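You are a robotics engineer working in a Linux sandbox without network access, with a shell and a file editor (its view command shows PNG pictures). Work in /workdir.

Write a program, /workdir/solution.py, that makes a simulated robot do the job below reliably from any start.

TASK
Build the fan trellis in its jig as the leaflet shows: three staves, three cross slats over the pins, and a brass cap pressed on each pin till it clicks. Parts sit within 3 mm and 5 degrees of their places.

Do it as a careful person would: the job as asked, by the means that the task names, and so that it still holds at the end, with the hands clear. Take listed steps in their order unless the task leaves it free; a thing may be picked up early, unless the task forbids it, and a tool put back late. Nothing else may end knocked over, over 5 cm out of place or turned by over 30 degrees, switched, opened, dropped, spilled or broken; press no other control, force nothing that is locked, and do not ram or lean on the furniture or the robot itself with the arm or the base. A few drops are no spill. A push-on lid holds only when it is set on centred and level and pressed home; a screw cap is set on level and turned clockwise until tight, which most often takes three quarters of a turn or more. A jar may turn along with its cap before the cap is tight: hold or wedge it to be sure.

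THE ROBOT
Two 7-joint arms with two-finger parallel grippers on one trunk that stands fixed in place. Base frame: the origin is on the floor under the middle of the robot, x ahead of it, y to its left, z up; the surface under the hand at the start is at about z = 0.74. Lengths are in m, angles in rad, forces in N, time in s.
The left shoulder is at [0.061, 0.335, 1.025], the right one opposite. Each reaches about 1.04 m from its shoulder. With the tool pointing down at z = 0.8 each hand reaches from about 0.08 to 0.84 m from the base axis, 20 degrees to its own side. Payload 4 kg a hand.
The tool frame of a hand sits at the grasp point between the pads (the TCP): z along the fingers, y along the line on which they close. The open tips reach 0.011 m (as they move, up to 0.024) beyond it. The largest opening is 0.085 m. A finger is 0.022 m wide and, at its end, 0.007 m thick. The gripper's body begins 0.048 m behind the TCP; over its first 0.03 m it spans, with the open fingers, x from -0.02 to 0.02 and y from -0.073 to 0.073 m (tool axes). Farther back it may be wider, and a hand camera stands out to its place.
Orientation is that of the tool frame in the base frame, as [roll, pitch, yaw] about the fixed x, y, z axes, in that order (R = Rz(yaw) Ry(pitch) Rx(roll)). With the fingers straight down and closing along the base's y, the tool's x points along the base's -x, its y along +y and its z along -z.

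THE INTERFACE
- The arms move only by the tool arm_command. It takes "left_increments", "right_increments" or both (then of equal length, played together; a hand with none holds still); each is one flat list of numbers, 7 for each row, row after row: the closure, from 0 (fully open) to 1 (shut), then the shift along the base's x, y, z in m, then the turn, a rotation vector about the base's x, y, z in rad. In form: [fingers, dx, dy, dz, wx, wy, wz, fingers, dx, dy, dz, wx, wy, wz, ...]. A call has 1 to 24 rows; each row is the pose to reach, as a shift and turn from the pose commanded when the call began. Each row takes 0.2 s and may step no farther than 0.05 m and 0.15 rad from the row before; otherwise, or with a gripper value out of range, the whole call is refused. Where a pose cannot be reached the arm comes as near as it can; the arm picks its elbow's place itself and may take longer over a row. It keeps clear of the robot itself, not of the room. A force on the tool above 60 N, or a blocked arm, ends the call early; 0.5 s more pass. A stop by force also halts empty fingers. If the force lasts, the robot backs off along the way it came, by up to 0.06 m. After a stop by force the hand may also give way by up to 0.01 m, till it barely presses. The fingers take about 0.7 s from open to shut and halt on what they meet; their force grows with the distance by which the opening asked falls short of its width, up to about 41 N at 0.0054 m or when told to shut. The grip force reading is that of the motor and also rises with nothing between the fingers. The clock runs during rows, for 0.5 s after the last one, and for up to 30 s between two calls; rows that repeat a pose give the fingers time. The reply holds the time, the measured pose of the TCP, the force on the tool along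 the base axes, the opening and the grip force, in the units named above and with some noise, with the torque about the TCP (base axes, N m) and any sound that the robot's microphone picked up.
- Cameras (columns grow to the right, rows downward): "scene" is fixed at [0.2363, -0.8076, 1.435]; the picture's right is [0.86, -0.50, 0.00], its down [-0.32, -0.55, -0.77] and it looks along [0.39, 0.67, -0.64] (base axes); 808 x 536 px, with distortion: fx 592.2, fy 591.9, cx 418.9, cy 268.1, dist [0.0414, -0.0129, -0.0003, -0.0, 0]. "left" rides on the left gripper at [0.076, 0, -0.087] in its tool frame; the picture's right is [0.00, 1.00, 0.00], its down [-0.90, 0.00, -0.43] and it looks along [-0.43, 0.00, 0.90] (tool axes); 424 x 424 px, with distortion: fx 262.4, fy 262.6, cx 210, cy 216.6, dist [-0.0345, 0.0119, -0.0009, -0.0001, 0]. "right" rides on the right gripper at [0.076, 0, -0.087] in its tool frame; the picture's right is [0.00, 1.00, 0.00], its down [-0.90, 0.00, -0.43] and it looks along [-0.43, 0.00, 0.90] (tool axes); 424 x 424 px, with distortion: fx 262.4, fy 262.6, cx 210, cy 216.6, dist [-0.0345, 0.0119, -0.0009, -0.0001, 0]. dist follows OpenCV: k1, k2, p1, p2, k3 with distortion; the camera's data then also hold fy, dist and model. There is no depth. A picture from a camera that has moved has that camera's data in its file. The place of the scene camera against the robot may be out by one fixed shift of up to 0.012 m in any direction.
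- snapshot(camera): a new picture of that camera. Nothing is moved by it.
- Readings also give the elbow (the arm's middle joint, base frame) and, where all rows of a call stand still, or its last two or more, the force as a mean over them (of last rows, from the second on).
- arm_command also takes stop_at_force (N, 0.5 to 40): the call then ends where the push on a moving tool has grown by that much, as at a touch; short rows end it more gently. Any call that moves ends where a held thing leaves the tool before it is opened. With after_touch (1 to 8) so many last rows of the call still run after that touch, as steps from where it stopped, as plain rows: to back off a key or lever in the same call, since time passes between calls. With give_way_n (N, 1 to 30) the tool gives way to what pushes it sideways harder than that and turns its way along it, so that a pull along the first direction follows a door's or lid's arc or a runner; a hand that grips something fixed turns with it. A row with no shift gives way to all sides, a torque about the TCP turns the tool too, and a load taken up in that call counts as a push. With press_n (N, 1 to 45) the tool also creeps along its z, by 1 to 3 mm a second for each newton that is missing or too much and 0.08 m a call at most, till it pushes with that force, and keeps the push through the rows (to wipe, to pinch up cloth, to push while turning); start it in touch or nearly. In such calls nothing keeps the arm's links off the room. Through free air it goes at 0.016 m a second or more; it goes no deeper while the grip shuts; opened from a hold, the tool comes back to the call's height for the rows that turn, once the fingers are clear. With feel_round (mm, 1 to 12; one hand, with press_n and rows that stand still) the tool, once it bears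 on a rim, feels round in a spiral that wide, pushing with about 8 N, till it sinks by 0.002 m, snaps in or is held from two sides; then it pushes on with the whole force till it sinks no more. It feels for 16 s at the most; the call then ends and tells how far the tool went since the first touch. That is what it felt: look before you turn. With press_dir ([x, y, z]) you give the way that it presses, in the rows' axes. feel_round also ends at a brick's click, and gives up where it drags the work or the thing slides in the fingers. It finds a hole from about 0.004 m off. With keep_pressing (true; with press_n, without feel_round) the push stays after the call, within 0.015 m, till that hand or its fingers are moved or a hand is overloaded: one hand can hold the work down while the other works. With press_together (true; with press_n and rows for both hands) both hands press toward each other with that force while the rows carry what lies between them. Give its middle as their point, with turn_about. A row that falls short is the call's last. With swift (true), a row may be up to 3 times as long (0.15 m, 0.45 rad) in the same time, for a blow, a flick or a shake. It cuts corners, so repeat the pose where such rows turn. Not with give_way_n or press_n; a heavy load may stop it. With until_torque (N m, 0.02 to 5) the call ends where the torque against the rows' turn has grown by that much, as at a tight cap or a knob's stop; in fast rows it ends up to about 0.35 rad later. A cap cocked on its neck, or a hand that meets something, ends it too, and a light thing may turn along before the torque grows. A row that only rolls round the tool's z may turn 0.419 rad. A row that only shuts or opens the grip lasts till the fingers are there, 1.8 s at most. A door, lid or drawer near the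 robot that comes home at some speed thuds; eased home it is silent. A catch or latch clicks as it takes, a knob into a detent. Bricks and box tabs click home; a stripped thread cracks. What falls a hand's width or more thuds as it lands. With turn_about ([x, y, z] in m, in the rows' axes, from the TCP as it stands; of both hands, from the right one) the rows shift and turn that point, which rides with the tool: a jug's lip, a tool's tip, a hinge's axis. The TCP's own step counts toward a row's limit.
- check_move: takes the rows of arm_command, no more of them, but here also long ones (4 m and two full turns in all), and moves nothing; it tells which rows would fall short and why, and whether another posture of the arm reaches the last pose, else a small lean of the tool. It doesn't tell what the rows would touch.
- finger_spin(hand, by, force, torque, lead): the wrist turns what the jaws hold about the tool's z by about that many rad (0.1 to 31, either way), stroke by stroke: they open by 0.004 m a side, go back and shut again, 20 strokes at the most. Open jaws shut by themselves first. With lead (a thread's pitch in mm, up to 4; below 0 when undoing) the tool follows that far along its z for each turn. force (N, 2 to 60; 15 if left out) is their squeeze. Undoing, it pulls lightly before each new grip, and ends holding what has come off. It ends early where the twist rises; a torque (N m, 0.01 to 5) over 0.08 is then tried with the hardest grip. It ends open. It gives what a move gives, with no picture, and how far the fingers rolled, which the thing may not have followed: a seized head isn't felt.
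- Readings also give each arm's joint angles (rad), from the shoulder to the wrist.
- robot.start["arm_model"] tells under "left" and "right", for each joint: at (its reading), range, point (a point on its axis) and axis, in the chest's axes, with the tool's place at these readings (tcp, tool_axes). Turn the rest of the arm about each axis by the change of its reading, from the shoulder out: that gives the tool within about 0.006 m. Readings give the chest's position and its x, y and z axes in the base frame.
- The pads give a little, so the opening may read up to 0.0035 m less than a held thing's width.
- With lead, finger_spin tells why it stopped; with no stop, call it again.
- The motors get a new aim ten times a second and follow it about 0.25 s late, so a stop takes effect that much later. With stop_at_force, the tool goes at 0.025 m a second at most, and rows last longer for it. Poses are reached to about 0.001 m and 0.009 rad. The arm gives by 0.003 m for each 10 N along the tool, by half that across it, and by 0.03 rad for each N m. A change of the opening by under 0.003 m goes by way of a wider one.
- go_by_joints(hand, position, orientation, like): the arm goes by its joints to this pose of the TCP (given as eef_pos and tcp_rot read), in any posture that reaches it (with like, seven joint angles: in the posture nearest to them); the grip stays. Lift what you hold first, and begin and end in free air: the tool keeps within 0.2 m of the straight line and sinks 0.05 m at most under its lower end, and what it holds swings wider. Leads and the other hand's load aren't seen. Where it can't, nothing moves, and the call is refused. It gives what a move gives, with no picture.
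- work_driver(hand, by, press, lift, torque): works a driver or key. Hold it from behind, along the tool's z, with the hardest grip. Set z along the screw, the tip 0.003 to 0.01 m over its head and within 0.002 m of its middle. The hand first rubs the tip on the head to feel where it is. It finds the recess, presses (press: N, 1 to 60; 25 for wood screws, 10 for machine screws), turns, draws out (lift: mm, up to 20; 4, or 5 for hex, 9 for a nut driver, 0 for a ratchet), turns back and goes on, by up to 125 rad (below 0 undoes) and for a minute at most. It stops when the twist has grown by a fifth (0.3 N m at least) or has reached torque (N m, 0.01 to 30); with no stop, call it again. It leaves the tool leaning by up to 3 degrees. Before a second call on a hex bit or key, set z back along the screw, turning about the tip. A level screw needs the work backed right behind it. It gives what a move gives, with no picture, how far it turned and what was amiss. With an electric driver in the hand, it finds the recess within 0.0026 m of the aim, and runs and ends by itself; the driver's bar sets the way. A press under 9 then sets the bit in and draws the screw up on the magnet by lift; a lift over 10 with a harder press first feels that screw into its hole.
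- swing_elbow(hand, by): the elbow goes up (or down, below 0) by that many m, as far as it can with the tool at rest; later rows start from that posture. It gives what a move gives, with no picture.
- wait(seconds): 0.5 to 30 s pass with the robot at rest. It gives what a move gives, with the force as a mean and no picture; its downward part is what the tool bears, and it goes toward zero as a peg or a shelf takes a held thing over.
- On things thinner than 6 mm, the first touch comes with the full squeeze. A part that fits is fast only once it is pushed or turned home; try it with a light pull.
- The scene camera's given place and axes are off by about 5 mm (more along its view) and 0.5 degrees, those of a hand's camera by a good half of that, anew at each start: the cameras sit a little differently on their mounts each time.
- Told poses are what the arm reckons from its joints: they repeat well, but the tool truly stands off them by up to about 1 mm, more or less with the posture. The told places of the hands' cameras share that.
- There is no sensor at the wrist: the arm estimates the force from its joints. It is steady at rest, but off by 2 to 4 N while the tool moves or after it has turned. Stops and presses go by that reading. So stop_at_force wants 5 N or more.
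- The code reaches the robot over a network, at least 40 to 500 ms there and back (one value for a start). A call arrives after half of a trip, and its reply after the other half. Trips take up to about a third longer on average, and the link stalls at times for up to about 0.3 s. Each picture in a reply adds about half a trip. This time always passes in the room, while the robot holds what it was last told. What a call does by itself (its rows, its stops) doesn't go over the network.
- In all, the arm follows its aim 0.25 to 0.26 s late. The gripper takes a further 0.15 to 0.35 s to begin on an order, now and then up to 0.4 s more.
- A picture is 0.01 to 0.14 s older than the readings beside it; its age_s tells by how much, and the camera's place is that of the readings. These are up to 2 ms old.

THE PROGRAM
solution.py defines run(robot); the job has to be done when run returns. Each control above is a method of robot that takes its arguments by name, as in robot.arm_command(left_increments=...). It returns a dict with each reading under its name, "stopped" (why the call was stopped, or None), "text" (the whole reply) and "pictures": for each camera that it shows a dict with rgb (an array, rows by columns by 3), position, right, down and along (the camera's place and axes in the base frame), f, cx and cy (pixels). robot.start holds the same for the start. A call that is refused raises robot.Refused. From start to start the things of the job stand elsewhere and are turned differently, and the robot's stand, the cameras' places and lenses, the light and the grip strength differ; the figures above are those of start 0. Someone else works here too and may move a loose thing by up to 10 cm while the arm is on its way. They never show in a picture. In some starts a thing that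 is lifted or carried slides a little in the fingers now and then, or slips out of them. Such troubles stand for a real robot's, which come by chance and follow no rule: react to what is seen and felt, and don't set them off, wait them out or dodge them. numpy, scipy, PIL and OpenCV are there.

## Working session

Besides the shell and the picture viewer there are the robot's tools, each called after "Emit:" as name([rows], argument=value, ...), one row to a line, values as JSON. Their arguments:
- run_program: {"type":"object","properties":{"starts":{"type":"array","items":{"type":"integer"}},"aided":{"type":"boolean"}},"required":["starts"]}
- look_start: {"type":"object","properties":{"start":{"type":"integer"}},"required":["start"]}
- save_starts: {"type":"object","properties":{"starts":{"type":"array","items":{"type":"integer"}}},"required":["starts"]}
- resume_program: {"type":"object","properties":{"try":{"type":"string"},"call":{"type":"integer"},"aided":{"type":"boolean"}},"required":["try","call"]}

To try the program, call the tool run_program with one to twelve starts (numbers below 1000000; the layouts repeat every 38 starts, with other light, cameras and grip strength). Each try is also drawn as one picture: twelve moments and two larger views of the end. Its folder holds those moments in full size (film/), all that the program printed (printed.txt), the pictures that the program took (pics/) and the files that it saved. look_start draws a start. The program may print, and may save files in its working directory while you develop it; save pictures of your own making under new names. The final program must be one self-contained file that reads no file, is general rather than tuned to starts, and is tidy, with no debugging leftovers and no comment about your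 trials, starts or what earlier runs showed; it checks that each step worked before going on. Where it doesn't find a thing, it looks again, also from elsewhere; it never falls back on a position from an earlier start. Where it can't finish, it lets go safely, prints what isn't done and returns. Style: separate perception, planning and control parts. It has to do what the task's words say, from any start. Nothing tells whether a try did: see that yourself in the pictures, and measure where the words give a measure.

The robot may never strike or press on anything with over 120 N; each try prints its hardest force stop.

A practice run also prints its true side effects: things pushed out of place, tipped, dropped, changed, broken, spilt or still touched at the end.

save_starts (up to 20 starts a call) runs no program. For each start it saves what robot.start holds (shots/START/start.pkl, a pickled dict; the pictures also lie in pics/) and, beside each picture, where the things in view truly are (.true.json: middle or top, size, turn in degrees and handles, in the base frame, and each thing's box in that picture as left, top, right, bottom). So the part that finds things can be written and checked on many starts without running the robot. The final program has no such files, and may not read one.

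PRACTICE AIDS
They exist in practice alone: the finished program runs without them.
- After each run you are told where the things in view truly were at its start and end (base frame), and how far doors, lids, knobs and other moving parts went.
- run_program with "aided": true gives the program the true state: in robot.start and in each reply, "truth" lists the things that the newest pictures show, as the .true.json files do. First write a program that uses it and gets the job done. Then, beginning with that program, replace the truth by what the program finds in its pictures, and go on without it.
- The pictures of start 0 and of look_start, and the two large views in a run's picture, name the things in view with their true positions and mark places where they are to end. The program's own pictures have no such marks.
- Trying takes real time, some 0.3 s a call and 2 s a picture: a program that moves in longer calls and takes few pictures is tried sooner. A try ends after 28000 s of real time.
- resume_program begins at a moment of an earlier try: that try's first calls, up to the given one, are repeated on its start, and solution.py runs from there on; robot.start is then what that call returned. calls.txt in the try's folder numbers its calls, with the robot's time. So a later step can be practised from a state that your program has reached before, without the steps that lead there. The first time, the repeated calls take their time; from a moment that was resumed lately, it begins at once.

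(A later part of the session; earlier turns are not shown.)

```bash
cd /workdir; sed -n 291,560p src/40_detect.py
```

```text
        if all(norm(spot[1][:2] - other[1][:2]) > apart for other in chosen):
            chosen.append(spot)
    return chosen


def find_hole_pairs(views, known):
    """Pairs of dark spots in an even, lighter ring: their places, and the places they were seen from."""
    def ringed(view, place):
        ring = np.vstack([place, place + lathe([(6.5, 0)], sides=10)])
        light = view.sample(view.project(ring)[None])[0, :, LIGHT]
        return np.sort(light[1:])[1] - light[0] > 0.2 and np.ptp(np.sort(light[1:])[2:]) < 0.45

    groups = []
    for view in views:
        dark = spots(view, -view.colours[..., LIGHT], 7 * MM, 0.12, lambda places: np.full(len(places), JIG_Z))
        holes = [(strength, place, view.eye[:3, 3]) for strength, place in dark
                 if ringed(view, place) and not behind_board(place, known)]
        groups.append(distinct(holes, 3 * MM)[:12])
    groups.append(distinct(itertools.chain(*groups), 8 * MM)[:30])
    return [(np.array([a[1], b[1]]), np.array([a[2], b[2]]))
            for holes in groups for a, b in itertools.combinations(holes, 2)]


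def slat_evidence(match):
    """How well a slat is borne out by its holes or else by its whole outline; 0 if it is not."""
    slat, along = match.bodies[0], match.local[:, 0]
    ends = [along * side > slat.shape.corners[:, 0].max() - 13 * MM for side in (-1, 1)]
    holes = [(along * side > 0) & (match.material == HOLLOW) for side in (-1, 1)]
    worst_hole, worst_end = min(map(match.share, holes)), min(map(match.evidence, ends))
    trace("slat?", match.share(), match.seen(), *map(match.share, holes), *map(match.evidence, ends), slat)
    by_holes = min(match.share() - 0.15, worst_hole) > 0.33 and worst_end > -8
    by_outline = match.share() > 0.65 and worst_end > 6
    return max(0.3 * match.evidence() + sum(map(match.evidence, ends + holes)), 1) * (by_holes or by_outline)


def find_slat(views, shape, pairs, known):
    """A list of the one slat, or of none, that has two holes the right way apart."""
    spacing = 2 * pin_place(1, SLATS.index(shape))[1]

    def guess(holes, eyes):
        for _ in range(3):
            slat = laid(shape, holes.mean(0), np.arctan2(*(holes[1] - holes[0])[1::-1]), known)
            heights = carry(slat.pose, [(side * spacing / 2, 0, 4 * MM) for side in (-1, 1)])[:, 2:]
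            holes = eyes + (holes - eyes) * (heights - eyes[:, 2:]) / (holes - eyes)[:, 2:]
        sight = unit(slat.place - eyes.mean(0))
        shifts = np.outer(steps(20, 2) * MM, sight)[:, None] + box(steps(2, 1), steps(2, 1), (0,))
        return shove(showing(views, slat), slat, np.vstack(shifts), known), slat

    guesses = [guess(holes, eyes) for holes, eyes in pairs if abs(norm(holes[1] - holes[0]) / spacing - 1) < 0.13]
    matches = [refine(showing(views, slat), slat, slack((4, 4, 3), (1, 3, 3)), known, (5, 3, 2, 2))
               for slat in plainest(guesses, known, 5)]
    found = [(slat_evidence(match), match.bodies[0]) for match in matches]
    return plainest([pair for pair in found if pair[0] > 0], known, 1)


def find_tipped_slat(top, views, shape, known):
    """The same for a slat that hides its holes, from pale bars on the board or the jig."""
    pine = np.clip(top.known - top.green - top.white - top.dark, 0, 1)
    for body in known:
        for solid in (solid for solid in body.shape.solids if solid.material in (PINE, REDWOOD)):
            cells = (carry(body.pose, solid.points)[:, :2] - top.CORNER) / top.CELL
            cv2.fillConvexPoly(pine, cv2.convexHull(cells[:, ::-1].round().astype(np.int32)), 0.2)
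    half = shape.corners[:, 0].max() / MM
    bar = [(rectangle(half, 4, 0), 1.0)]
    bar += [(rectangle(half, 2, 0) + (0, side * 17 * MM, 0), -0.5) for side in (-1, 1)]
    bar += [(rectangle(6, 5, 0) + (side * (half + 10) * MM, 0, 0), -0.1) for side in (-1, 1)]
    peaks = top.peaks([(pine, bar)], np.arange(0, 180, 3) * DEG, apart=(0.1, 0.012))
    found = []
    for _, pose in itertools.islice((peak for peak in peaks if not behind_board(peak[1][:3, 3], known)), 3):
        guess = laid(shape, pose[:3, 3], heading_of(pose), known)
        match, slat = identify_slat(showing(views, guess), guess, known)
        found.append((slat_evidence(match), slat))
    return plainest([pair for pair in found if pair[0] > 0], known, 1)


def find_caps(views, known):
    """Brass spots that are no pins and no known caps, as upright caps, the plainest first."""
    glints = [spot for view in views for spot in spots(
        view, view.colours[..., GOLD] - 0.7 * np.maximum(view.colours[..., RED], 0), 15 * MM, 0.13,
        lambda p: resting_z(p, known) + 7.5 * MM)]

    def distance(place, materials):
        return min((solid.distance(carry(inverse(body.pose), place)) for body in known
                    for solid in body.shape.solids if solid.material in materials), default=1)

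    found = []
    for _, place in distinct(glints, 9 * MM)[:50]:
        cap = Body(CAP, shift(*place))
        near, shifts = showing(views, cap), box(steps(8, 1), steps(8, 1), (0,))
        shifts[:, 2] = resting_z(place + shifts, known) + 7.5 * MM - place[2]
        shove(near, cap, shifts, known)
        share = refine(near, cap, slack((4, 4, 2), 0.1), known, (2, 2)).share()
        doubt = 0.2 * (distance(cap.place, (PINE, REDWOOD)) < 12 * MM) + 0.25 * behind_board(cap.place, known)
        if share - doubt > 0.28 and distance(cap.place, (BRASS,)) > 5 * MM:
            found.append((share - doubt, cap))
    return plainest(found, known, 12)


class Bench:
    """What is known to lie on the table: board, jig, the parts built in by slot, the loose parts."""

    def __init__(self):
        self.board = self.jig = None
        self.built, self.loose = {}, []

    def bodies(self, but=None):
        return [body for body in (self.board, self.jig, *self.built.values(), *self.loose) if body and body is not but]

    def find_fixtures(self, top, views, load=None):
        """Finds the board and the jig; tells whether both are known now."""
        self.board = self.board or find_board(top, views)
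        pose = find_jig(top, views, self.built.values(), [load] if load else [])
        if pose is not None:
            self.jig = self.jig or Body(JIG, pose)
            self.jig.local = pose
        return self.board is not None and pose is not None

    def open_slots(self):
        """The empty slots of the first step of the leaflet that is not done."""
        empty = ([slot for slot in step if slot not in self.built] for step in LEAFLET)
        return next(filter(None, empty), [])

    def unseen_slats(self):
        return [shape for shape in SLATS if all(body.shape is not shape for body in self.bodies())]

    def find_parts(self, top, views):
        self.loose = []
        refine(views, self.board, slack((10, 10, 0.01), (0.001, 0.001, 1)), self.bodies())
        self.review(views)
        for slot in self.open_slots():
            part = Body(slot.shape, self.seat(slot))
            share = refine(showing(views, part), part, slack((1, 1, 4), (0.3, 3, 0.5)), self.bodies(), (4, 2, 2)).share()
            trace("in slot?", share, str(slot))
            if share > 0.55:
                self.loose.append(part)
        pairs = find_hole_pairs(views, self.bodies())
        for shape in self.unseen_slats():
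            self.loose += find_slat(views, shape, pairs, self.bodies())
        missing = 3 - sum(body.shape in STAVES for body in self.bodies())
        self.loose += find_staves(top, views, self.bodies(), missing) if missing else []
        for shape in self.unseen_slats():
            self.loose += find_tipped_slat(top, views, shape, self.bodies())
        self.loose += find_caps(views, self.bodies())

    def review(self, views):
        """Strikes off the built-in parts that the views do not bear out."""
        for slot, part in list(self.built.items()):
            copy = Body(part.shape, part.pose)
            match = refine(showing(views, part), copy, slack(1, 0.2), self.bodies(part), (3, 2))
            trace("review", match.share(), str(slot)) if match.share() < 0.6 else 0
            if match.evidence(par=0.38) < 0:
                del self.built[slot]

    def identify(self, views, part):
        """Finds out from close views just how a loose part lies; tells whether it is there."""
        others = self.bodies(part)
        if part.shape is CAP:
            match, found = identify_cap(views, part.place, others)
            if any(overlap(found, other) for other in others if other.shape is not CAP):
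                return False
        else:
            match, found = identify_stave(views, part, others, 20) if part.shape in STAVES else identify_slat(views, part, others)
            match, found = best_roll(views, match, found, slack(2, 1), others)
        return self._accept(part, found, match)

    def confirm(self, views, part, least=0.45):
        """Whether the newest view shows a part where it was thought to be; its pose gains by the views."""
        found = Body(part.shape, part.pose)
        match = refine(views, found, slack(3, (0.3, 1.5, 1.5)), self.bodies(part), (4, 2, 2))
        return self._accept(part, found, match, least)

    @staticmethod
    def _accept(part, found, match, least=0.42):
        trace("accept", found.shape.name, match.share(), match.share(match.newest), match.seen(match.newest), found)
        if match.share() < least or match.evidence(match.newest, par=least - 0.07) < 0:
            return False
        part.shape, part.local = found.shape, found.pose
        return True

    def ground(self, part):
        """Corrects a part's height by what it rests on."""
        points = carry(part.pose, part.shape.samples)
        hover = (points[:, 2] - resting_z(points, self.bodies(part))).min()
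        if -2.5 * MM < hover < 3.5 * MM:
            part.local = shift(z=-hover) @ part.local

    def track(self, views, load=None):
        """Fits the jig and what lies in it to close views; tells whether the newest bears that out."""
        jig, before = self.jig, self.jig.local
        others = self.bodies() + ([load] if load else [])
        parts = [part for part in self.built.values() if part.shape is not CAP]
        loose = {part: (part.local, slack((0.7, 0.4, 0.005), (0.002, 0.002, 0.15))) for part in parts}
        shove(views[-1:], jig, box(steps(9, 1), steps(9, 1), (0,)), others)
        match = fit(views, [jig] + parts, {jig: (jig.local, slack((3, 3, 1.5), 1)), **loose}, others)
        trace("track", match.share(), match.share(match.newest), match.share(match.newest & match.of(jig)), jig)
        if match.share(match.newest) > 0.55 and match.share(match.newest & match.of(jig)) > 0.36:
            return True
        jig.local = before
        for part, (local, _) in loose.items():
            part.local = local
        return False

    def track_load(self, views, load):
        """Fits how a part sits in the fingers; tells whether the views bear that out.

        It sits much as it was gripped, unless it has slid down the fingers and tipped between them.
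        """
        others, grip = self.bodies(), Body(None, np.eye(4), hand=load.hand)
        held = Body(load.shape, load.local, grip, load.hand)
        pitches = (0,) if load.shape is CAP else steps(18, 1.5)
        guesses = [Body(load.shape, turn(y=pitch * DEG) @ load.local, hand=load.hand) for pitch in pitches]
        shifts = box(steps(2, 0.5), (0,), steps(6, 0.5) + 4)
        grip.local = max(guesses, key=lambda guess: shove(views[-1:], guess, shifts, others)).local @ inverse(load.local)
        firm = slack((2, 0.3, 0.6), 0.3)
        slid = slack((1.5 if load.shape in STAVES else 0.6, 0.3, 2), (0.3, 3, 0.3))
        for give in (firm, slid) if load.shape is CAP else (slid,):
            match = fit(views, [held], {grip: (np.eye(4), give)}, others, (5, 3, 2, 2))
            if grip.local[0, 3] < 1.5 * MM:
                break
        load.local = held.pose
        trace("load", match.share(), match.seen(), offset(np.eye(4), grip.local) / slack(1, 1), Body(load.shape, views[-1].told @ load.local))
        return match.share(match.newest) > 0.35

    def find_pin(self, views, slot, load):
        """The seat of a cap by close views of its pin, or None if they show no bare pin."""
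        others = self.bodies(self.built[Slot(PINNED, slot.side)]) + [load]
        cap, pin = Body(CAP, self.seat(slot)), Body(PIN, self.seat(slot) @ shift(z=-21.5 * MM))
        capped = refine(views, cap, slack((1, 1, 2), 2), others, (4, 2, 2)).share()
        bare = refine(views, pin, slack((1.5, 1.5, 0.5), 0.01), others, (3, 2, 2)).share()
        trace("pin", bare, capped, offset(self.seat(slot), pin.pose @ shift(z=21.5 * MM))[:3] / MM)
        return pin.pose @ shift(z=21.5 * MM) if bare > max(capped, 0.28) else None

    def seat(self, slot):
        """The pose that a part is to take, suited to how the staves have come to lie."""
        def pin(side):
            return carry(self.built[Slot(PINNED, side)].local, (PIN_XS[slot.row] * MM, 0, 20 * MM))[:2]

        local = slot.local
        if slot.shape is CAP:
            local[:2, 3] = pin(slot.side)
        elif slot.shape in SLATS:
            x, y = (pin(1) + pin(-1)) / 2
            notch = local[0, 3] + self.built[Slot(NOTCHED)].local[0, 3] - stave_slot(0)[0, 3]
            local[:2, 3] = np.clip(notch, x - 1.2 * MM, x + 1.2 * MM), y
        return self.jig.pose @ local

    def sits_in(self, part, slot):
        miss = inverse(self.seat(slot)) @ part.pose
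        trace("sits", miss[:3, 3] / MM, rotvec(miss[:3, :3]) / DEG) if norm(miss[:3, 3]) < 0.03 else 0
        if slot.shape is CAP:
            return norm(miss[:2, 3]) < 3 * MM and abs(miss[2, 3]) < 7 * MM and miss[2, 2] > 0.9
        ends = np.outer((-1, 1), (part.shape.corners[:, 0].max(), 0, 0))
        either_way = np.sign(miss[0, 0]) if slot.shape in SLATS else 1
        upright = abs(miss[2, 2]) if slot.shape in SLATS else miss[2, 2]
        return upright > np.cos(6 * DEG) and np.abs(carry(miss, ends * either_way) - ends).max() < 2.7 * MM

    def build_in(self, part, slot):
        self.loose.remove(part)
        local = slot.local
        local[:2, 3] = carry(inverse(self.jig.pose), self.seat(slot)[:3, 3] if slot.shape is CAP else part.place)[:2]
        self.built[slot] = Body(part.shape, local, self.jig)
```

```bash
cd /workdir; cat src/50_plan.py
```

```text
# ==================================================================================================
# PLANNING
# ==================================================================================================

PARKING_Y = 0.57


def pointing_down(heading, lean=0.0):
    """Tool axes with the camera towards `heading` and the fingers leaning that way by `lean`."""
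    return rot(z=heading) @ rot(x=np.pi) @ rot(y=lean)


class Chain:
    """One arm's seven joints."""

    EASY = np.array([0, 0.7, 0, 1.3, 0, 1.1, 0])
    SWIVEL, WRIST_BEND = 2, 5

    def __init__(self, model, chest):
        self.at, self.limits = np.array(model["at"]), np.array(model["range"])
        # The wrist is kept bent one way, so that it never flips over.
        self.limits[self.WRIST_BEND, 0] = 0.15
        axes, points = unit(np.array(model["axis"])) @ chest[:3, :3].T, carry(chest, model["point"])
        self.lines = np.stack([np.c_[axes, np.zeros(7)], np.c_[points, np.ones(7)]], -1)
        self.twists = np.zeros((7, 4, 4))
        self.twists[:, :3, :3], self.twists[:, :3, 3] = np.cross(np.eye(3), axes[:, None]), np.cross(points, axes)
        self.tool = chest @ frame_of(model["tool_axes"], model["tcp"])
        self.shoulder, self.side = points[1], np.sign(points[1, 1])
        self.hub = np.array([0.5, 0.25 * self.side, TABLE_Z + 0.19])
        self.upper_arm, self.forearm, self.hand_length = norm(np.diff([*points[1::2], self.tool[:3, 3]], axis=0))

    def forward(self, joints):
        """The tool's pose and its Jacobian."""
        angles = (joints - self.at)[:, None, None]
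        turns = np.eye(4) + np.sin(angles) * self.twists + (1 - np.cos(angles)) * (self.twists @ self.twists)
        links = np.array(list(itertools.accumulate(turns, np.matmul)))
        tool = links[-1] @ self.tool
        axes, points = (links @ self.lines)[:, :3].transpose(2, 0, 1)
        return tool, np.vstack([np.cross(axes, tool[:3, 3] - points).T, axes.T])

    def track(self, pose, joints, fixed=()):
        """The joints nearest to the given ones that reach a pose, or None."""
        for _ in range(30):
            tool, jacobian = self.forward(joints)
            error = np.r_[pose[:3, 3] - tool[:3, 3], rotvec(pose[:3, :3] @ tool[:3, :3].T)]
            if np.abs(error).max() < 5e-4:
                return joints
            jacobian[:, list(fixed)] = 0
            step = jacobian.T @ np.linalg.solve(jacobian @ jacobian.T + 1e-4 * np.eye(6), error)
            joints = joints + step * min(1, 0.5 / np.abs(step).max())
        return None

    def allows(self, joints, margin):
        return joints is not None and np.all((joints > self.limits[:, 0] + margin) & (joints < self.limits[:, 1] - margin))

    def posture(self, pose):
        """The joints that reach a pose with the elbow up, or None."""
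        joints = self.track(pose, self.EASY, [self.SWIVEL])
        if joints is not None:
            joints = (joints + np.pi) % (2 * np.pi) - np.pi
        return joints if self.allows(joints, 0.13) else None

    def azimuth(self, place):
        return np.arctan2(place[..., 1] - self.shoulder[1], place[..., 0] - self.shoulder[0])

    def strain(self, poses):
        """A quick cost of tool poses, for a stretched arm and a straight or wound-up wrist."""
        wrist = poses[..., :3, 3] - self.hand_length * poses[..., :3, 2]
        reach, azimuth = norm(wrist - self.shoulder), self.azimuth(wrist)
        spare = self.upper_arm + self.forearm - reach
        cosine = (self.forearm ** 2 + reach ** 2 - self.upper_arm ** 2) / (2 * self.forearm * reach)
        pitch = np.arcsin((wrist[..., 2] - self.shoulder[2]) / reach) - np.arccos(np.clip(cosine, -1, 1))
        outward = poses[..., 0, 2] * np.cos(azimuth) + poses[..., 1, 2] * np.sin(azimuth)
        bend = np.sin(pitch) * outward - np.cos(pitch) * poses[..., 2, 2]
        winding = np.arccos(np.cos(np.arctan2(poses[..., 0, 1], -poses[..., 1, 1]) - azimuth)) / np.pi
        cost = (np.square(np.maximum(1.2 - spare / 0.09, 0)) + np.square(np.maximum(2 - bend / 0.25, 0))
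                + 0.7 * winding ** 2 + 3 * winding ** 16)
        own_side = np.minimum(wrist[..., 1] * self.side, poses[..., 1, 3] * self.side) > 0.21 - PARKING_Y
        return np.where((spare > 0.014) & (spare < 0.46) & (bend > 0.24) & own_side, cost, np.inf)


@lru_cache(maxsize=None)
def hand_points(gap):
    """Points all over the gripper, its camera and the wrist, in the tool frame."""
    solids = make_gripper(gap).solids + [Solid(lathe([(50, -82), (55, -350)], sides=8), DARK),
                                         Solid(box((30, 100), (-48, 48), (-190, -72)), DARK)]
    points = []
    for solid in solids:
        spacing = 2.5 * MM if solid.points[:, 2].max() > 0 else 15 * MM
        points += [np.linspace(a, b, int(norm(b - a) / spacing) + 2) for a, b, _, _ in solid.creases()]
    return np.unique(np.vstack(points).round(5), axis=0)


class Room:
    """The solids that a hand and its load have to keep clear of."""

    ENOUGH = 12 * MM
    NEAREST_X = 0.19
    # Heights are known better than places, so room above a level face counts several times.
    ABOVE = 4

    def __init__(self, bench, but=None):
        bodies = bench.bodies(but) + ([Body(BACKDROP, bench.board.pose)] if bench.board else [])
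        self.planes, spans = [], []
        for body in bodies:
            for solid in body.shape.solids:
                planes, corners = solid.planes @ inverse(body.pose), carry(body.pose, solid.points)
                self.planes.append(planes * np.where(planes[:, 2:3] > 0.98, self.ABOVE, 1))
                spans.append((corners.min(0) - self.ENOUGH, corners.max(0) + self.ENOUGH))
        self.lows, self.highs = np.reshape(spans, (-1, 2, 3)).transpose(1, 0, 2)
        tops = [carry(b.pose, b.shape.corners)[:, 2].max() for b in bodies if b.shape is not BACKDROP]
        self.travel_z = max(tops + [JIG_Z + 30 * MM]) + 18 * MM

    def clearance(self, points):
        least = min(self.ENOUGH, self.ABOVE * (points[:, 2].min() - TABLE_Z), points[:, 0].min() - self.NEAREST_X)
        for index in np.flatnonzero(np.all((self.highs > points.min(0)) & (self.lows < points.max(0)), 1)):
            near, planes = points[np.all((points > self.lows[index]) & (points < self.highs[index]), 1)], self.planes[index]
            if len(near):
                least = min(least, (near @ planes[:, :3].T + planes[:, 3]).max(1).min())
        return least


def glide(start, end, step, long_way=False):
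    """Poses a row apart from start to end; the turn is about the upright as far as it can be."""
    change = end[:3, :3] @ start[:3, :3].T
    twist = np.arctan2(change[1, 0] - change[0, 1], change[0, 0] + change[1, 1])
    tilt = rotvec(rot(z=-twist) @ change)
    twist -= np.copysign(2 * np.pi, twist) * long_way
    way = end[:3, 3] - start[:3, 3]
    count = int(max(norm(way) / step, np.hypot(twist, norm(tilt)) / 0.135)) + 1
    return [frame(rot(z=twist * t) @ rot(*tilt * t) @ start[:3, :3], start[:3, 3] + way * t)
            for t in np.arange(1, count + 1) / count]


def at_hub(chain, pose, straight=False):
    """The pose moved to where the arm can turn its hand freely, with the wrist wound as before."""
    if straight:
        pose = frame(rot(*swing(pose[:3, 2], -UP)) @ pose[:3, :3], pose[:3, 3])
    hand = chain.hand_length / 2 * pose[:3, 2]
    swivel = rot(z=chain.azimuth(chain.hub) - chain.azimuth(pose[:3, 3] - hand))
    return frame(swivel @ pose[:3, :3], chain.hub + swivel @ hand * (1, 1, 0))


def plan_route(chain, joints, start, goal, points, room, pace):
    """Poses that lead up, across and down to a goal within the joints' ranges, or None."""
    def lack(pose):
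        return max(0, room.travel_z - carry(pose, points)[:, 2].min())

    def across(first, last, hub, long_way):
        if not hub:
            return glide(first, last, pace, long_way)
        inward, outward = (at_hub(chain, pose, hub == "straight") for pose in (first, last))
        return glide(first, inward, pace) + glide(inward, outward, pace, long_way) + glide(outward, last, pace)

    def passable(poses):
        now = joints
        margin = min(0.05, 0.5 * np.abs(joints[:, None] - chain.limits).min())
        for pose in poses:
            before, now = now, chain.track(pose, now)
            if not chain.allows(now, margin) or np.abs(now - before).max() > 0.6:
                return False
        return chain.allows(now, 0.09) and abs(now[chain.SWIVEL]) < 1.3

    for hub, long_way in itertools.product((None, "leaning", "straight"), (False, True)):
        first, last = (shift(z=lack(pose)) @ pose for pose in (start, goal))
        extra = shift(z=max(lack(pose) for pose in across(first, last, hub, long_way)))
        first, last = extra @ first, extra @ last
        cruise = across(first, last, hub, long_way)
        rise = glide(start, first, 0.02) + [first] if first[2, 3] > start[2, 3] + 1 * MM else [first]
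        poses = rise + cruise + [last] + glide(last, goal, 0.02)
        if all(room.clearance(carry(pose, points)) > 0 for pose in cruise) and passable(poses):
            return poses
    return None


def viewing(target, distance, heading, lean, above_middle=0.15):
    """The tool pose from which the camera shows a target a little above its picture's middle."""
    axes = pointing_down(heading, lean)
    return frame(axes, target - axes @ carry(CAMERA_MOUNT, distance * unit(np.array([0, -above_middle, 1]))))


def plan_overviews(chain, places, room):
    """For each place on the table a pose that looks down on it from high up, if there is one."""
    poses = []
    for x, y in places:
        target = np.array([x, y, TABLE_Z])
        options = (viewing(target, distance, chain.azimuth(target) * share, lean, 0.3)
                   for lean in (0.35, 0.55, 0.15) for share in (0.3, 1) for distance in (0.35, 0.3))
        poses += itertools.islice((pose for pose in options if np.isfinite(chain.strain(pose))
                                   and chain.posture(pose) is not None
                                   and room.clearance(carry(pose, hand_points(FULL_GAP))) > 0), 1)
    return poses


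def plan_view(chain, start, target, distance, slant, earlier, room):
    """A handy pose that shows a target from another side than the earlier views did, or None."""
    options = [viewing(target, distance * farther, heading, lean) for farther in (1, 1.3)
               for heading in np.arange(0, 360, 20) * DEG for lean in (-0.15, 0.1, 0.35, 0.65, 0.9)]
    poses = np.array(options)
    eyes = (poses @ CAMERA_MOUNT)[:, :3, 3]
    sights = unit(eyes - target)
    turning = np.arccos(np.clip((np.einsum("nij,ij->n", poses[:, :3, :3], start[:3, :3]) - 1) / 2, -1, 1))
    costs = (chain.strain(poses) + 0.5 * turning + 4 * (np.arccos(sights[:, 2]) - slant) ** 2
             + 4 * norm(eyes - target) / distance)
    for view in earlier:
        apart = np.arccos(np.clip(sights @ unit(view.eye[:3, 3] - target), -1, 1))
        costs += 8 * np.maximum(0.6 - apart, 0)
    for index in np.argsort(costs)[:np.isfinite(costs).sum()]:
        points = carry(poses[index], hand_points(FULL_GAP))
        if points[:, 2].min() > room.travel_z and room.clearance(points) > 0 and chain.posture(poses[index]) is not None:
            return poses[index]
    return None


def plan_aiming(chain, hover, shape, room):
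    """Two poses near a hovering one, from which the camera sees past the load to its slot."""
    across = hover[:3, 1]
    ahead = np.cross(UP, across)
    poses = []
    for back, aside, higher in ((0.06, 0.05, 0.015), (0, 0.022, 0.003)) if shape is CAP else ((0, 0.04, 0.025), (0, 0, 0.012)):
        options = [shift(*scale * (side * aside * across - back * ahead) + higher * UP) @ hover
                   for scale in (1, 0.7, 0.4) for side in (1, -1)]
        options.sort(key=lambda pose: chain.strain(pose) - 50 * norm(pose[:3, 3] - hover[:3, 3]))
        poses.append(next((pose for pose in options if chain.posture(pose) is not None
                           and room.clearance(carry(pose, hand_points(0.02))) > 0), options[-1]))
    return poses


def turned(pose, count):
    """The pose at even turns about its own z."""
    return np.array([pose @ turn(z=2 * np.pi * k / count) for k in range(count)])


class Lie:
    """How a part lies: frames to grip it in (z up, y across the jaws) and its pose in them.

    `tip` turns such a frame so that the part lies a side nearer to upright.
    """

    def __init__(self, part):
        pose, self.needs_both_hands = part.pose, False
        if part.shape is CAP:
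            angle = np.arccos(np.clip(pose[2, 2], -1, 1))
            on_end = abs(pose[2, 2]) > np.cos(18 * DEG)
            angle = np.pi * round(angle / np.pi) if on_end else angle
            self.frames = turned(shift(*part.place) @ turn(z=0 if on_end else np.arctan2(pose[1, 2], pose[0, 2])),
                                 24 if on_end else 1)
            self.local, self.tip = turn(y=angle), turn(y=-min(angle, 80 * DEG))
        else:
            level = levelled(pose)
            roll = offset(level, pose)[3]
            roll = np.arctan(np.tan(roll)) if part.shape in SLATS else roll
            square = np.pi / 2 * round(roll / (np.pi / 2))
            angle = square if abs(roll - square) < 16 * DEG else roll
            self.frames = turned(level @ turn(x=(roll - angle) * (abs(roll - angle) > 6 * DEG)), 1)
            self.needs_both_hands = part.shape in STAVES and angle == square != 0
            most = 90 * DEG if self.needs_both_hands else 36 * DEG
            self.local, self.tip = turn(x=angle), turn(x=-np.clip(angle, -most, most))
        self.shape, self.upright = part.shape, angle == 0


@dataclass
class Grasp:
    """The tool's pose in a frame of a Lie, the part's width there, and the opening to come with."""
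    cost: float
    tool: np.ndarray
    width: float
    opening: float


def holds_of(lie, height):
    """Where a part may be gripped, with costs: mm along it from its middle, and above its bottom."""
    if lie.shape is CAP:
        lowest = 2.5 if lie.upright else 1.2
        return {0: 0, 4: 2, -4: 2, 7: 8, -7: 8}, {lowest: 0, lowest + 3: 3, lowest + 5: 10}
    alongs = [side * x for x in (0, 22, 35, 58, 75, 104, 135) for side in (1, -1)
              if x < lie.shape.corners[:, 0].max() / MM - 5]
    if lie.shape is PINNED and not lie.upright:
        alongs = [x for x in alongs if np.abs(np.subtract(PIN_XS, x)).min() > 30]
    tips = {tip: tip - 1.5 for tip in (1.5, 4.5, 8) if tip < height / MM - 3}
    if lie.shape in SLATS and lie.upright:
        tips = {-4: 0, 1.5: 3, 4.5: 7}
    return {x: abs(x) / 30 for x in alongs}, tips


def grasps_of(lie):
    """Grasps across a part."""
    section = np.vstack([carry(lie.local, solid.points) for solid in lie.shape.solids
                         if solid.points[:, 0].min() < 0 < solid.points[:, 0].max()])
    low, high = section.min(0), section.max(0)
    _, width, height = high - low
    pad = make_gripper(round(width, 3)).solids[0].points
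    alongs, tips = holds_of(lie, height)
    grasps = []
    for heading, lean in itertools.product((0, np.pi), (0, 9, -9, 18, -18, 26, -26, 34, -34)):
        tool = frame(pointing_down(heading, lean * DEG))
        depth = carry(tool, pad)[:, 2].min() - low[2]
        for along, tip, (play, play_cost) in itertools.product(alongs, tips, ((14, 0), (7, 1.5))):
            pose = shift(along * MM, (low[1] + high[1]) / 2) @ tool
            pose = pose @ shift(z=(depth - tip * MM) / np.cos(lean * DEG))
            end_out_of_view = lie.shape in SLATS and along * np.cos(heading) < 0
            cost = (lean / (20 if lie.upright else 30)) ** 2 + alongs[along] + tips[tip] + play_cost
            grasps.append(Grasp(cost + 0.6 * end_out_of_view, pose, width, round(width + play * MM, 3)))
    return grasps


@dataclass
class Transfer:
    """An arm grips a part in the frame `start` and brings that frame to `end`."""
    cost: float
    arm: object
    lie: Lie
    grasp: Grasp
    start: np.ndarray
    end: np.ndarray


def cheapest(chain, frames, costs, grasp, room, bound=np.inf):
    """The least cost under `bound` of a grasp in one of some frames, and that frame or None."""
    tools = frames @ grasp.tool
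    costs = costs + chain.strain(tools)
    points = np.vstack([hand_points(grasp.opening), hand_points(round(grasp.width, 3))])
    best = None
    for index in np.argsort(costs)[:60]:
        if costs[index] >= bound:
            break
        clearance = room.clearance(carry(tools[index], points))
        cost = costs[index] + 8 * max(0, 1 - clearance / (6 * MM)) ** 2
        if clearance > 0.3 * MM and cost < bound and all(
                chain.posture(shift(z=lift) @ tools[index]) is not None for lift in (0, 0.07)):
            bound, best = cost, frames[index]
    return bound, best


def plan_transfer(arms, lie, ends, room):
    """The cheapest transfer, or None; `ends` gives the frames and costs to end in for a grasp."""
    options = [(grasp.cost + arm.chain.strain(lie.frames @ grasp.tool).min(), arm, grasp)
               for grasp in grasps_of(lie) for arm in arms]
    bound, best = np.inf, None
    for least, arm, grasp in sorted(options, key=lambda option: option[0]):
        if least >= bound:
            break
        taking, start = cheapest(arm.chain, lie.frames, grasp.cost, grasp, room, bound)
        if start is not None:
            frames, costs = ends(grasp)
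            bound, end = cheapest(arm.chain, frames, costs + taking, grasp, room, bound)
            best = best if end is None else Transfer(bound, arm, lie, grasp, start, end)
    trace("plan", bound, best and (best.arm.hand, best.grasp.cost, np.arccos(-best.grasp.tool[2, 2]) / DEG, best.grasp.opening, best.grasp.tool[:3, 3] / MM))
    return best


def seatings(seat, shape):
    """The poses that are as good as the seat itself, by the part's symmetry."""
    return turned(seat, 24 if shape is CAP else 2 if shape in SLATS else 1)


def free_spots(bench, shape, but=None):
    """Frames on bare, flat places of the board and the table near it: places by headings."""
    cell, first = 4 * MM, bench.board.place[:2] - (0.36, 0.52)
    grid = np.dstack([*(np.indices((130, 260)) * cell + first[:, None, None]), np.zeros((130, 260))])
    heights = np.pad(resting_z(grid.reshape(-1, 3), bench.bodies(but)).reshape(130, 260)[1:-1, 1:-1], 1)
    headings = turned(np.eye(4), 12)
    footprint = box(steps(shape.corners[:, 0].max() / MM + 20, 7), steps(28, 7), (0,))
    places = grid[::6, ::6].reshape(-1, 3)
    frames = np.tile(headings, (len(places), 1, 1, 1))
    frames[..., :3, 3] = places[:, None]
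    free = np.zeros(frames.shape[:2], bool)
    for k, heading in enumerate(headings):
        index = ((places[:, None] + carry(heading, footprint))[..., :2] - first) / cell
        index = np.clip(index.round().astype(int), 0, np.array(heights.shape) - 1)
        under = heights[index[..., 0], index[..., 1]]
        frames[:, k, 2, 3] = under.max(1)
        free[:, k] = (np.ptp(under, axis=1) < 1 * MM) & (np.abs(under.max(1) - TABLE_Z) < 12 * MM)
    return frames, free


def spot_costs(places, start, shape):
    """Near spots are best, and for wood those on the board, against which it shows well."""
    return 3 * norm(places - start) + 2 * ((places[:, 2] < BOARD_Z - 2 * MM) & (shape is not CAP))


def settings_down(lie, tip, spots, costs):
    """The `ends` for setting a part down, turned by `tip`, as low as the hand lets it come."""
    bottom = carry(tip @ lie.local, lie.shape.corners)[:, 2].min()

    def ends(grasp):
        fall = max(0, bottom + 1.2 * MM - carry(tip @ grasp.tool, hand_points(grasp.opening))[:, 2].min())
        return spots @ shift(z=fall - bottom) @ tip, costs + (fall / (2 * MM) if fall < 6 * MM else np.inf)

    return ends


def plan_regrasp(arms, bench, part, slot, shunned):
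    """A transfer to a free spot that leaves a part righted, or handier for its slot; or None."""
    room, lie = Room(bench, part), Lie(part)
    spots, free = free_spots(bench, part.shape, part)
    seats, righted = seatings(bench.seat(slot), part.shape), Lie(Body(part.shape, shift(*part.place)))
    onward = np.full(free.shape, np.inf)
    for grasp in sorted(grasps_of(righted), key=lambda grasp: grasp.cost)[:200]:
        for arm in arms:
            cost, seat = cheapest(arm.chain, seats, grasp.cost, grasp, room, onward.min() + 3)
            if seat is not None:
                onward = np.minimum(onward, cost + arm.chain.strain(spots @ grasp.tool))
    if part.shape is CAP:
        onward[:] = onward.min(1, keepdims=True)
    usable = free & np.isfinite(onward) & (norm(spots[..., :2, 3] - part.place[:2]) > 0.02)
    if not usable.any():
        return None
    spots = spots[usable]
    places = spots[:, :3, 3]
    costs = spot_costs(places, part.place, part.shape) + shunned(places)
    handy = costs + 20 * np.min([norm(places - arm.chain.hub) for arm in arms], 0)
    ways = [(lie, lie.tip, costs + onward[usable])] * (not lie.needs_both_hands)
    if not lie.upright:
        # What cannot be righted from where it lies is first fetched out, a cap by any two of its sides.
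        ways += [(lie, np.eye(4), handy)] + [(righted, np.eye(4), handy)] * (part.shape is CAP)
    transfers = (plan_transfer(arms, way, settings_down(way, tip, spots, costs - costs.min()), room)
                 for way, tip, costs in ways)
    return next(filter(None, transfers), None)


def meetings(lie, room):
    """Frames between the arms in which one hand can pass a long part to the other, a side further round."""
    halfway = turn(*rotvec(lie.tip[:3, :3]) / 2)
    return np.array([shift(x, 0, room.travel_z + 0.03) @ turn(z=heading) @ halfway
                     for x in (0.5, 0.58) for heading in (0, np.pi)])


def plan_handover(giver, taker, room):
    """The giver's frame, and the Lie, grasp and frame in which the taker gets the part; or None."""
    lie = Lie(Body(giver.lie.shape, giver.lie.tip @ giver.lie.local))
    grasps = sorted(grasps_of(lie), key=lambda grasp: grasp.cost)
    bound, best = np.inf, None
    for held in meetings(giver.lie, room):
        tool, taken = held @ giver.grasp.tool, held @ inverse(giver.lie.tip)
        if held[1, 2] * giver.chain.side < 0 or giver.chain.posture(tool) is None:
            continue
        hand = cKDTree(carry(tool, hand_points(giver.grasp.opening)))
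        for grasp in grasps:
            cost, start = cheapest(taker.chain, taken[None], grasp.cost + giver.chain.strain(tool), grasp, room, bound)
            if start is not None and hand.query(carry(taken @ grasp.tool, hand_points(grasp.opening)))[0].min() > 20 * MM:
                bound, best = cost, (held, lie, grasp, taken)
    trace("handover", bound, best and (best[2].tool[:3, 3] / MM, np.arccos(-best[2].tool[2, 2]) / DEG))
    return best
```

```bash
cd /workdir; cat src/60_arm.py
```

```text
# ==================================================================================================
# CONTROL
# ==================================================================================================

class Setback(Exception):
    """A step did not work out; the job looks round again and takes it up anew."""


class Arm:
    """One arm with its gripper and camera.

    `aim` is the pose that it was last told to take; `sag` is how far it stands below its readings.
    """

    ROWS_PER_CALL = 22

    def __init__(self, robot, hand):
        self.robot, self.hand = robot, hand
        chest = frame_of(robot.start["chest axes"], robot.start["chest position"])
        self.chain = Chain(robot.start["arm_model"][hand], chest)
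        self.camera = Camera(hand)
        self.opening, self.sag, self.parked, self.clicks = FULL_GAP, 0.0, False, 0
        self.load = self.grasp = self.lie = None
        self._read(robot.start)
        self.aim = self.pose

    def _read(self, reply):
        axes = Rotation.from_euler("xyz", reply[f"{self.hand}_tcp_rot"]).as_matrix()
        self.pose = shift(z=-self.sag) @ frame(axes, reply[f"{self.hand}_eef_pos"])
        self.joints = np.array(reply[f"{self.hand}_joint angles"])
        self.force = np.array(reply[f"{self.hand}_force"])
        self.gap = reply[f"{self.hand}_finger_gap"]
        self.clicks += any(sound in str(reply.get("heard")) for sound in ("snap", "click"))

    @property
    def lag(self):
        """How far the tool is held off its aim; the arm is springy, so this tells of a push."""
        return self.pose[:3, 3] - self.aim[:3, 3]

    def _command(self, control, goal, **arguments):
        try:
            reply = control(**arguments)
        except self.robot.Refused as refusal:
            raise Setback(f"a move of the {self.hand} arm was refused: {refusal}") from refusal
        self._read(reply)
        self.aim = self.pose if reply["stopped"] else goal
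        if reply["stopped"]:
            raise Setback(f"the {self.hand} arm was stopped: {reply['stopped']}")
        if self.load and not self.holds():
            raise Setback(f"the {self.load.shape.name} is no longer in the fingers")

    def holds(self):
        return self.gap > self.grasp.width / 2

    def follow(self, poses, **options):
        closure = float(np.clip(1 - self.opening / FULL_GAP, 0, 1))
        for first in range(0, len(poses), self.ROWS_PER_CALL):
            batch = poses[first:first + self.ROWS_PER_CALL]
            rows = [[closure, *(pose[:3, 3] - self.aim[:3, 3]), *rotvec(pose[:3, :3] @ self.aim[:3, :3].T)]
                    for pose in batch]
            options[f"{self.hand}_increments"] = np.ravel(rows).tolist()
            self._command(self.robot.arm_command, batch[-1], **options)

    def slide(self, goal, step, **options):
        """Goes straight to a pose nearby, by `step` a row, and comes to rest."""
        self.follow(glide(self.aim, goal, step) + [goal], **options)

    def home_in(self, goal):
        """Goes to a pose in free air nearby, and makes up for what it falls short by."""
        for _ in range(4):
            self.slide(goal, 5 * MM)
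            lag = self.lag
            self.aim = shift(z=-lag[2]) @ self.pose
            if norm(lag[:2]) < 0.3 * MM:
                break
        self.aim = shift(z=np.clip(self.lag[2], -1 * MM, 1 * MM)) @ self.aim

    def rise(self, height):
        """Goes up, square to the jaws so that the fingers sweep nothing along."""
        across = self.aim[:3, 1]
        self.slide(shift(*height * unit(UP - across * across[2])) @ self.aim, 10 * MM)

    def set_fingers(self, opening):
        self.opening = opening
        self.follow([self.aim])

    def grip(self, lie, grasp):
        self.set_fingers(0)
        trace("grip", self.gap / MM, self.lag / MM)
        if not -4 * MM < self.gap - grasp.width < 2.5 * MM:
            self.set_fingers(grasp.opening)
            raise Setback(f"the fingers did not close on the {lie.shape.name}")
        self.load = Body(lie.shape, inverse(grasp.tool) @ lie.local, hand=self.hand)
        self.lie, self.grasp = lie, grasp

    def release(self):
        self.load = None
        self.set_fingers(self.grasp.opening)

    def swing_to(self, goal):
        """Goes by the joints to a pose in free air, which also brings the elbow up."""
        joints = self.chain.posture(goal)
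        if joints is None:
            raise Setback(f"the {self.hand} arm has no posture for a pose")
        self._command(self.robot.go_by_joints, goal, hand=self.hand, like=joints.tolist(),
                      position=(goal[:3, 3] + self.sag * UP).tolist(),
                      orientation=Rotation.from_matrix(goal[:3, :3]).as_euler("xyz").tolist())

    def travel(self, goal, room):
        """Goes to a pose over all that lies about."""
        points = hand_points(round(max(self.opening, self.gap), 2))
        if self.load:
            points = np.vstack([points, carry(self.load.local, self.load.shape.corners)])

        def go(pose):
            route = plan_route(self.chain, self.joints, self.aim, pose, points, room, 0.025 if self.load else 0.045)
            if route:
                self.follow(route + [pose])
            return bool(route)

        self.parked = False
        if not go(goal):
            hub = at_hub(self.chain, self.aim, straight=True)
            if not go(hub):
                self.rise(0.06)
                self.slide(hub, 0.03)
            with suppress(Setback):
                self.swing_to(hub)
            if not go(goal):
                self.swing_to(at_hub(self.chain, goal, straight=True))
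                if not go(goal):
                    raise Setback(f"the {self.hand} arm finds no way to its goal")
        for _ in range(2):
            miss = offset(goal, self.pose)
            if norm(miss[:3]) < 3 * MM and norm(miss[3:]) < 1.5 * DEG:
                return
            trace("SHORT", miss / slack(1, 1))
            self.aim = self.pose
            if norm(miss[:3]) < 15 * MM:
                self.slide(goal, 5 * MM)
        self.aim = self.pose
        raise Setback(f"the {self.hand} arm fell short of its goal")

    def look(self):
        view = View(self.robot.snapshot(camera=self.hand)["pictures"][self.hand], self.camera, self.gap, self.sag)
        self.aim = view.told
        return view
```

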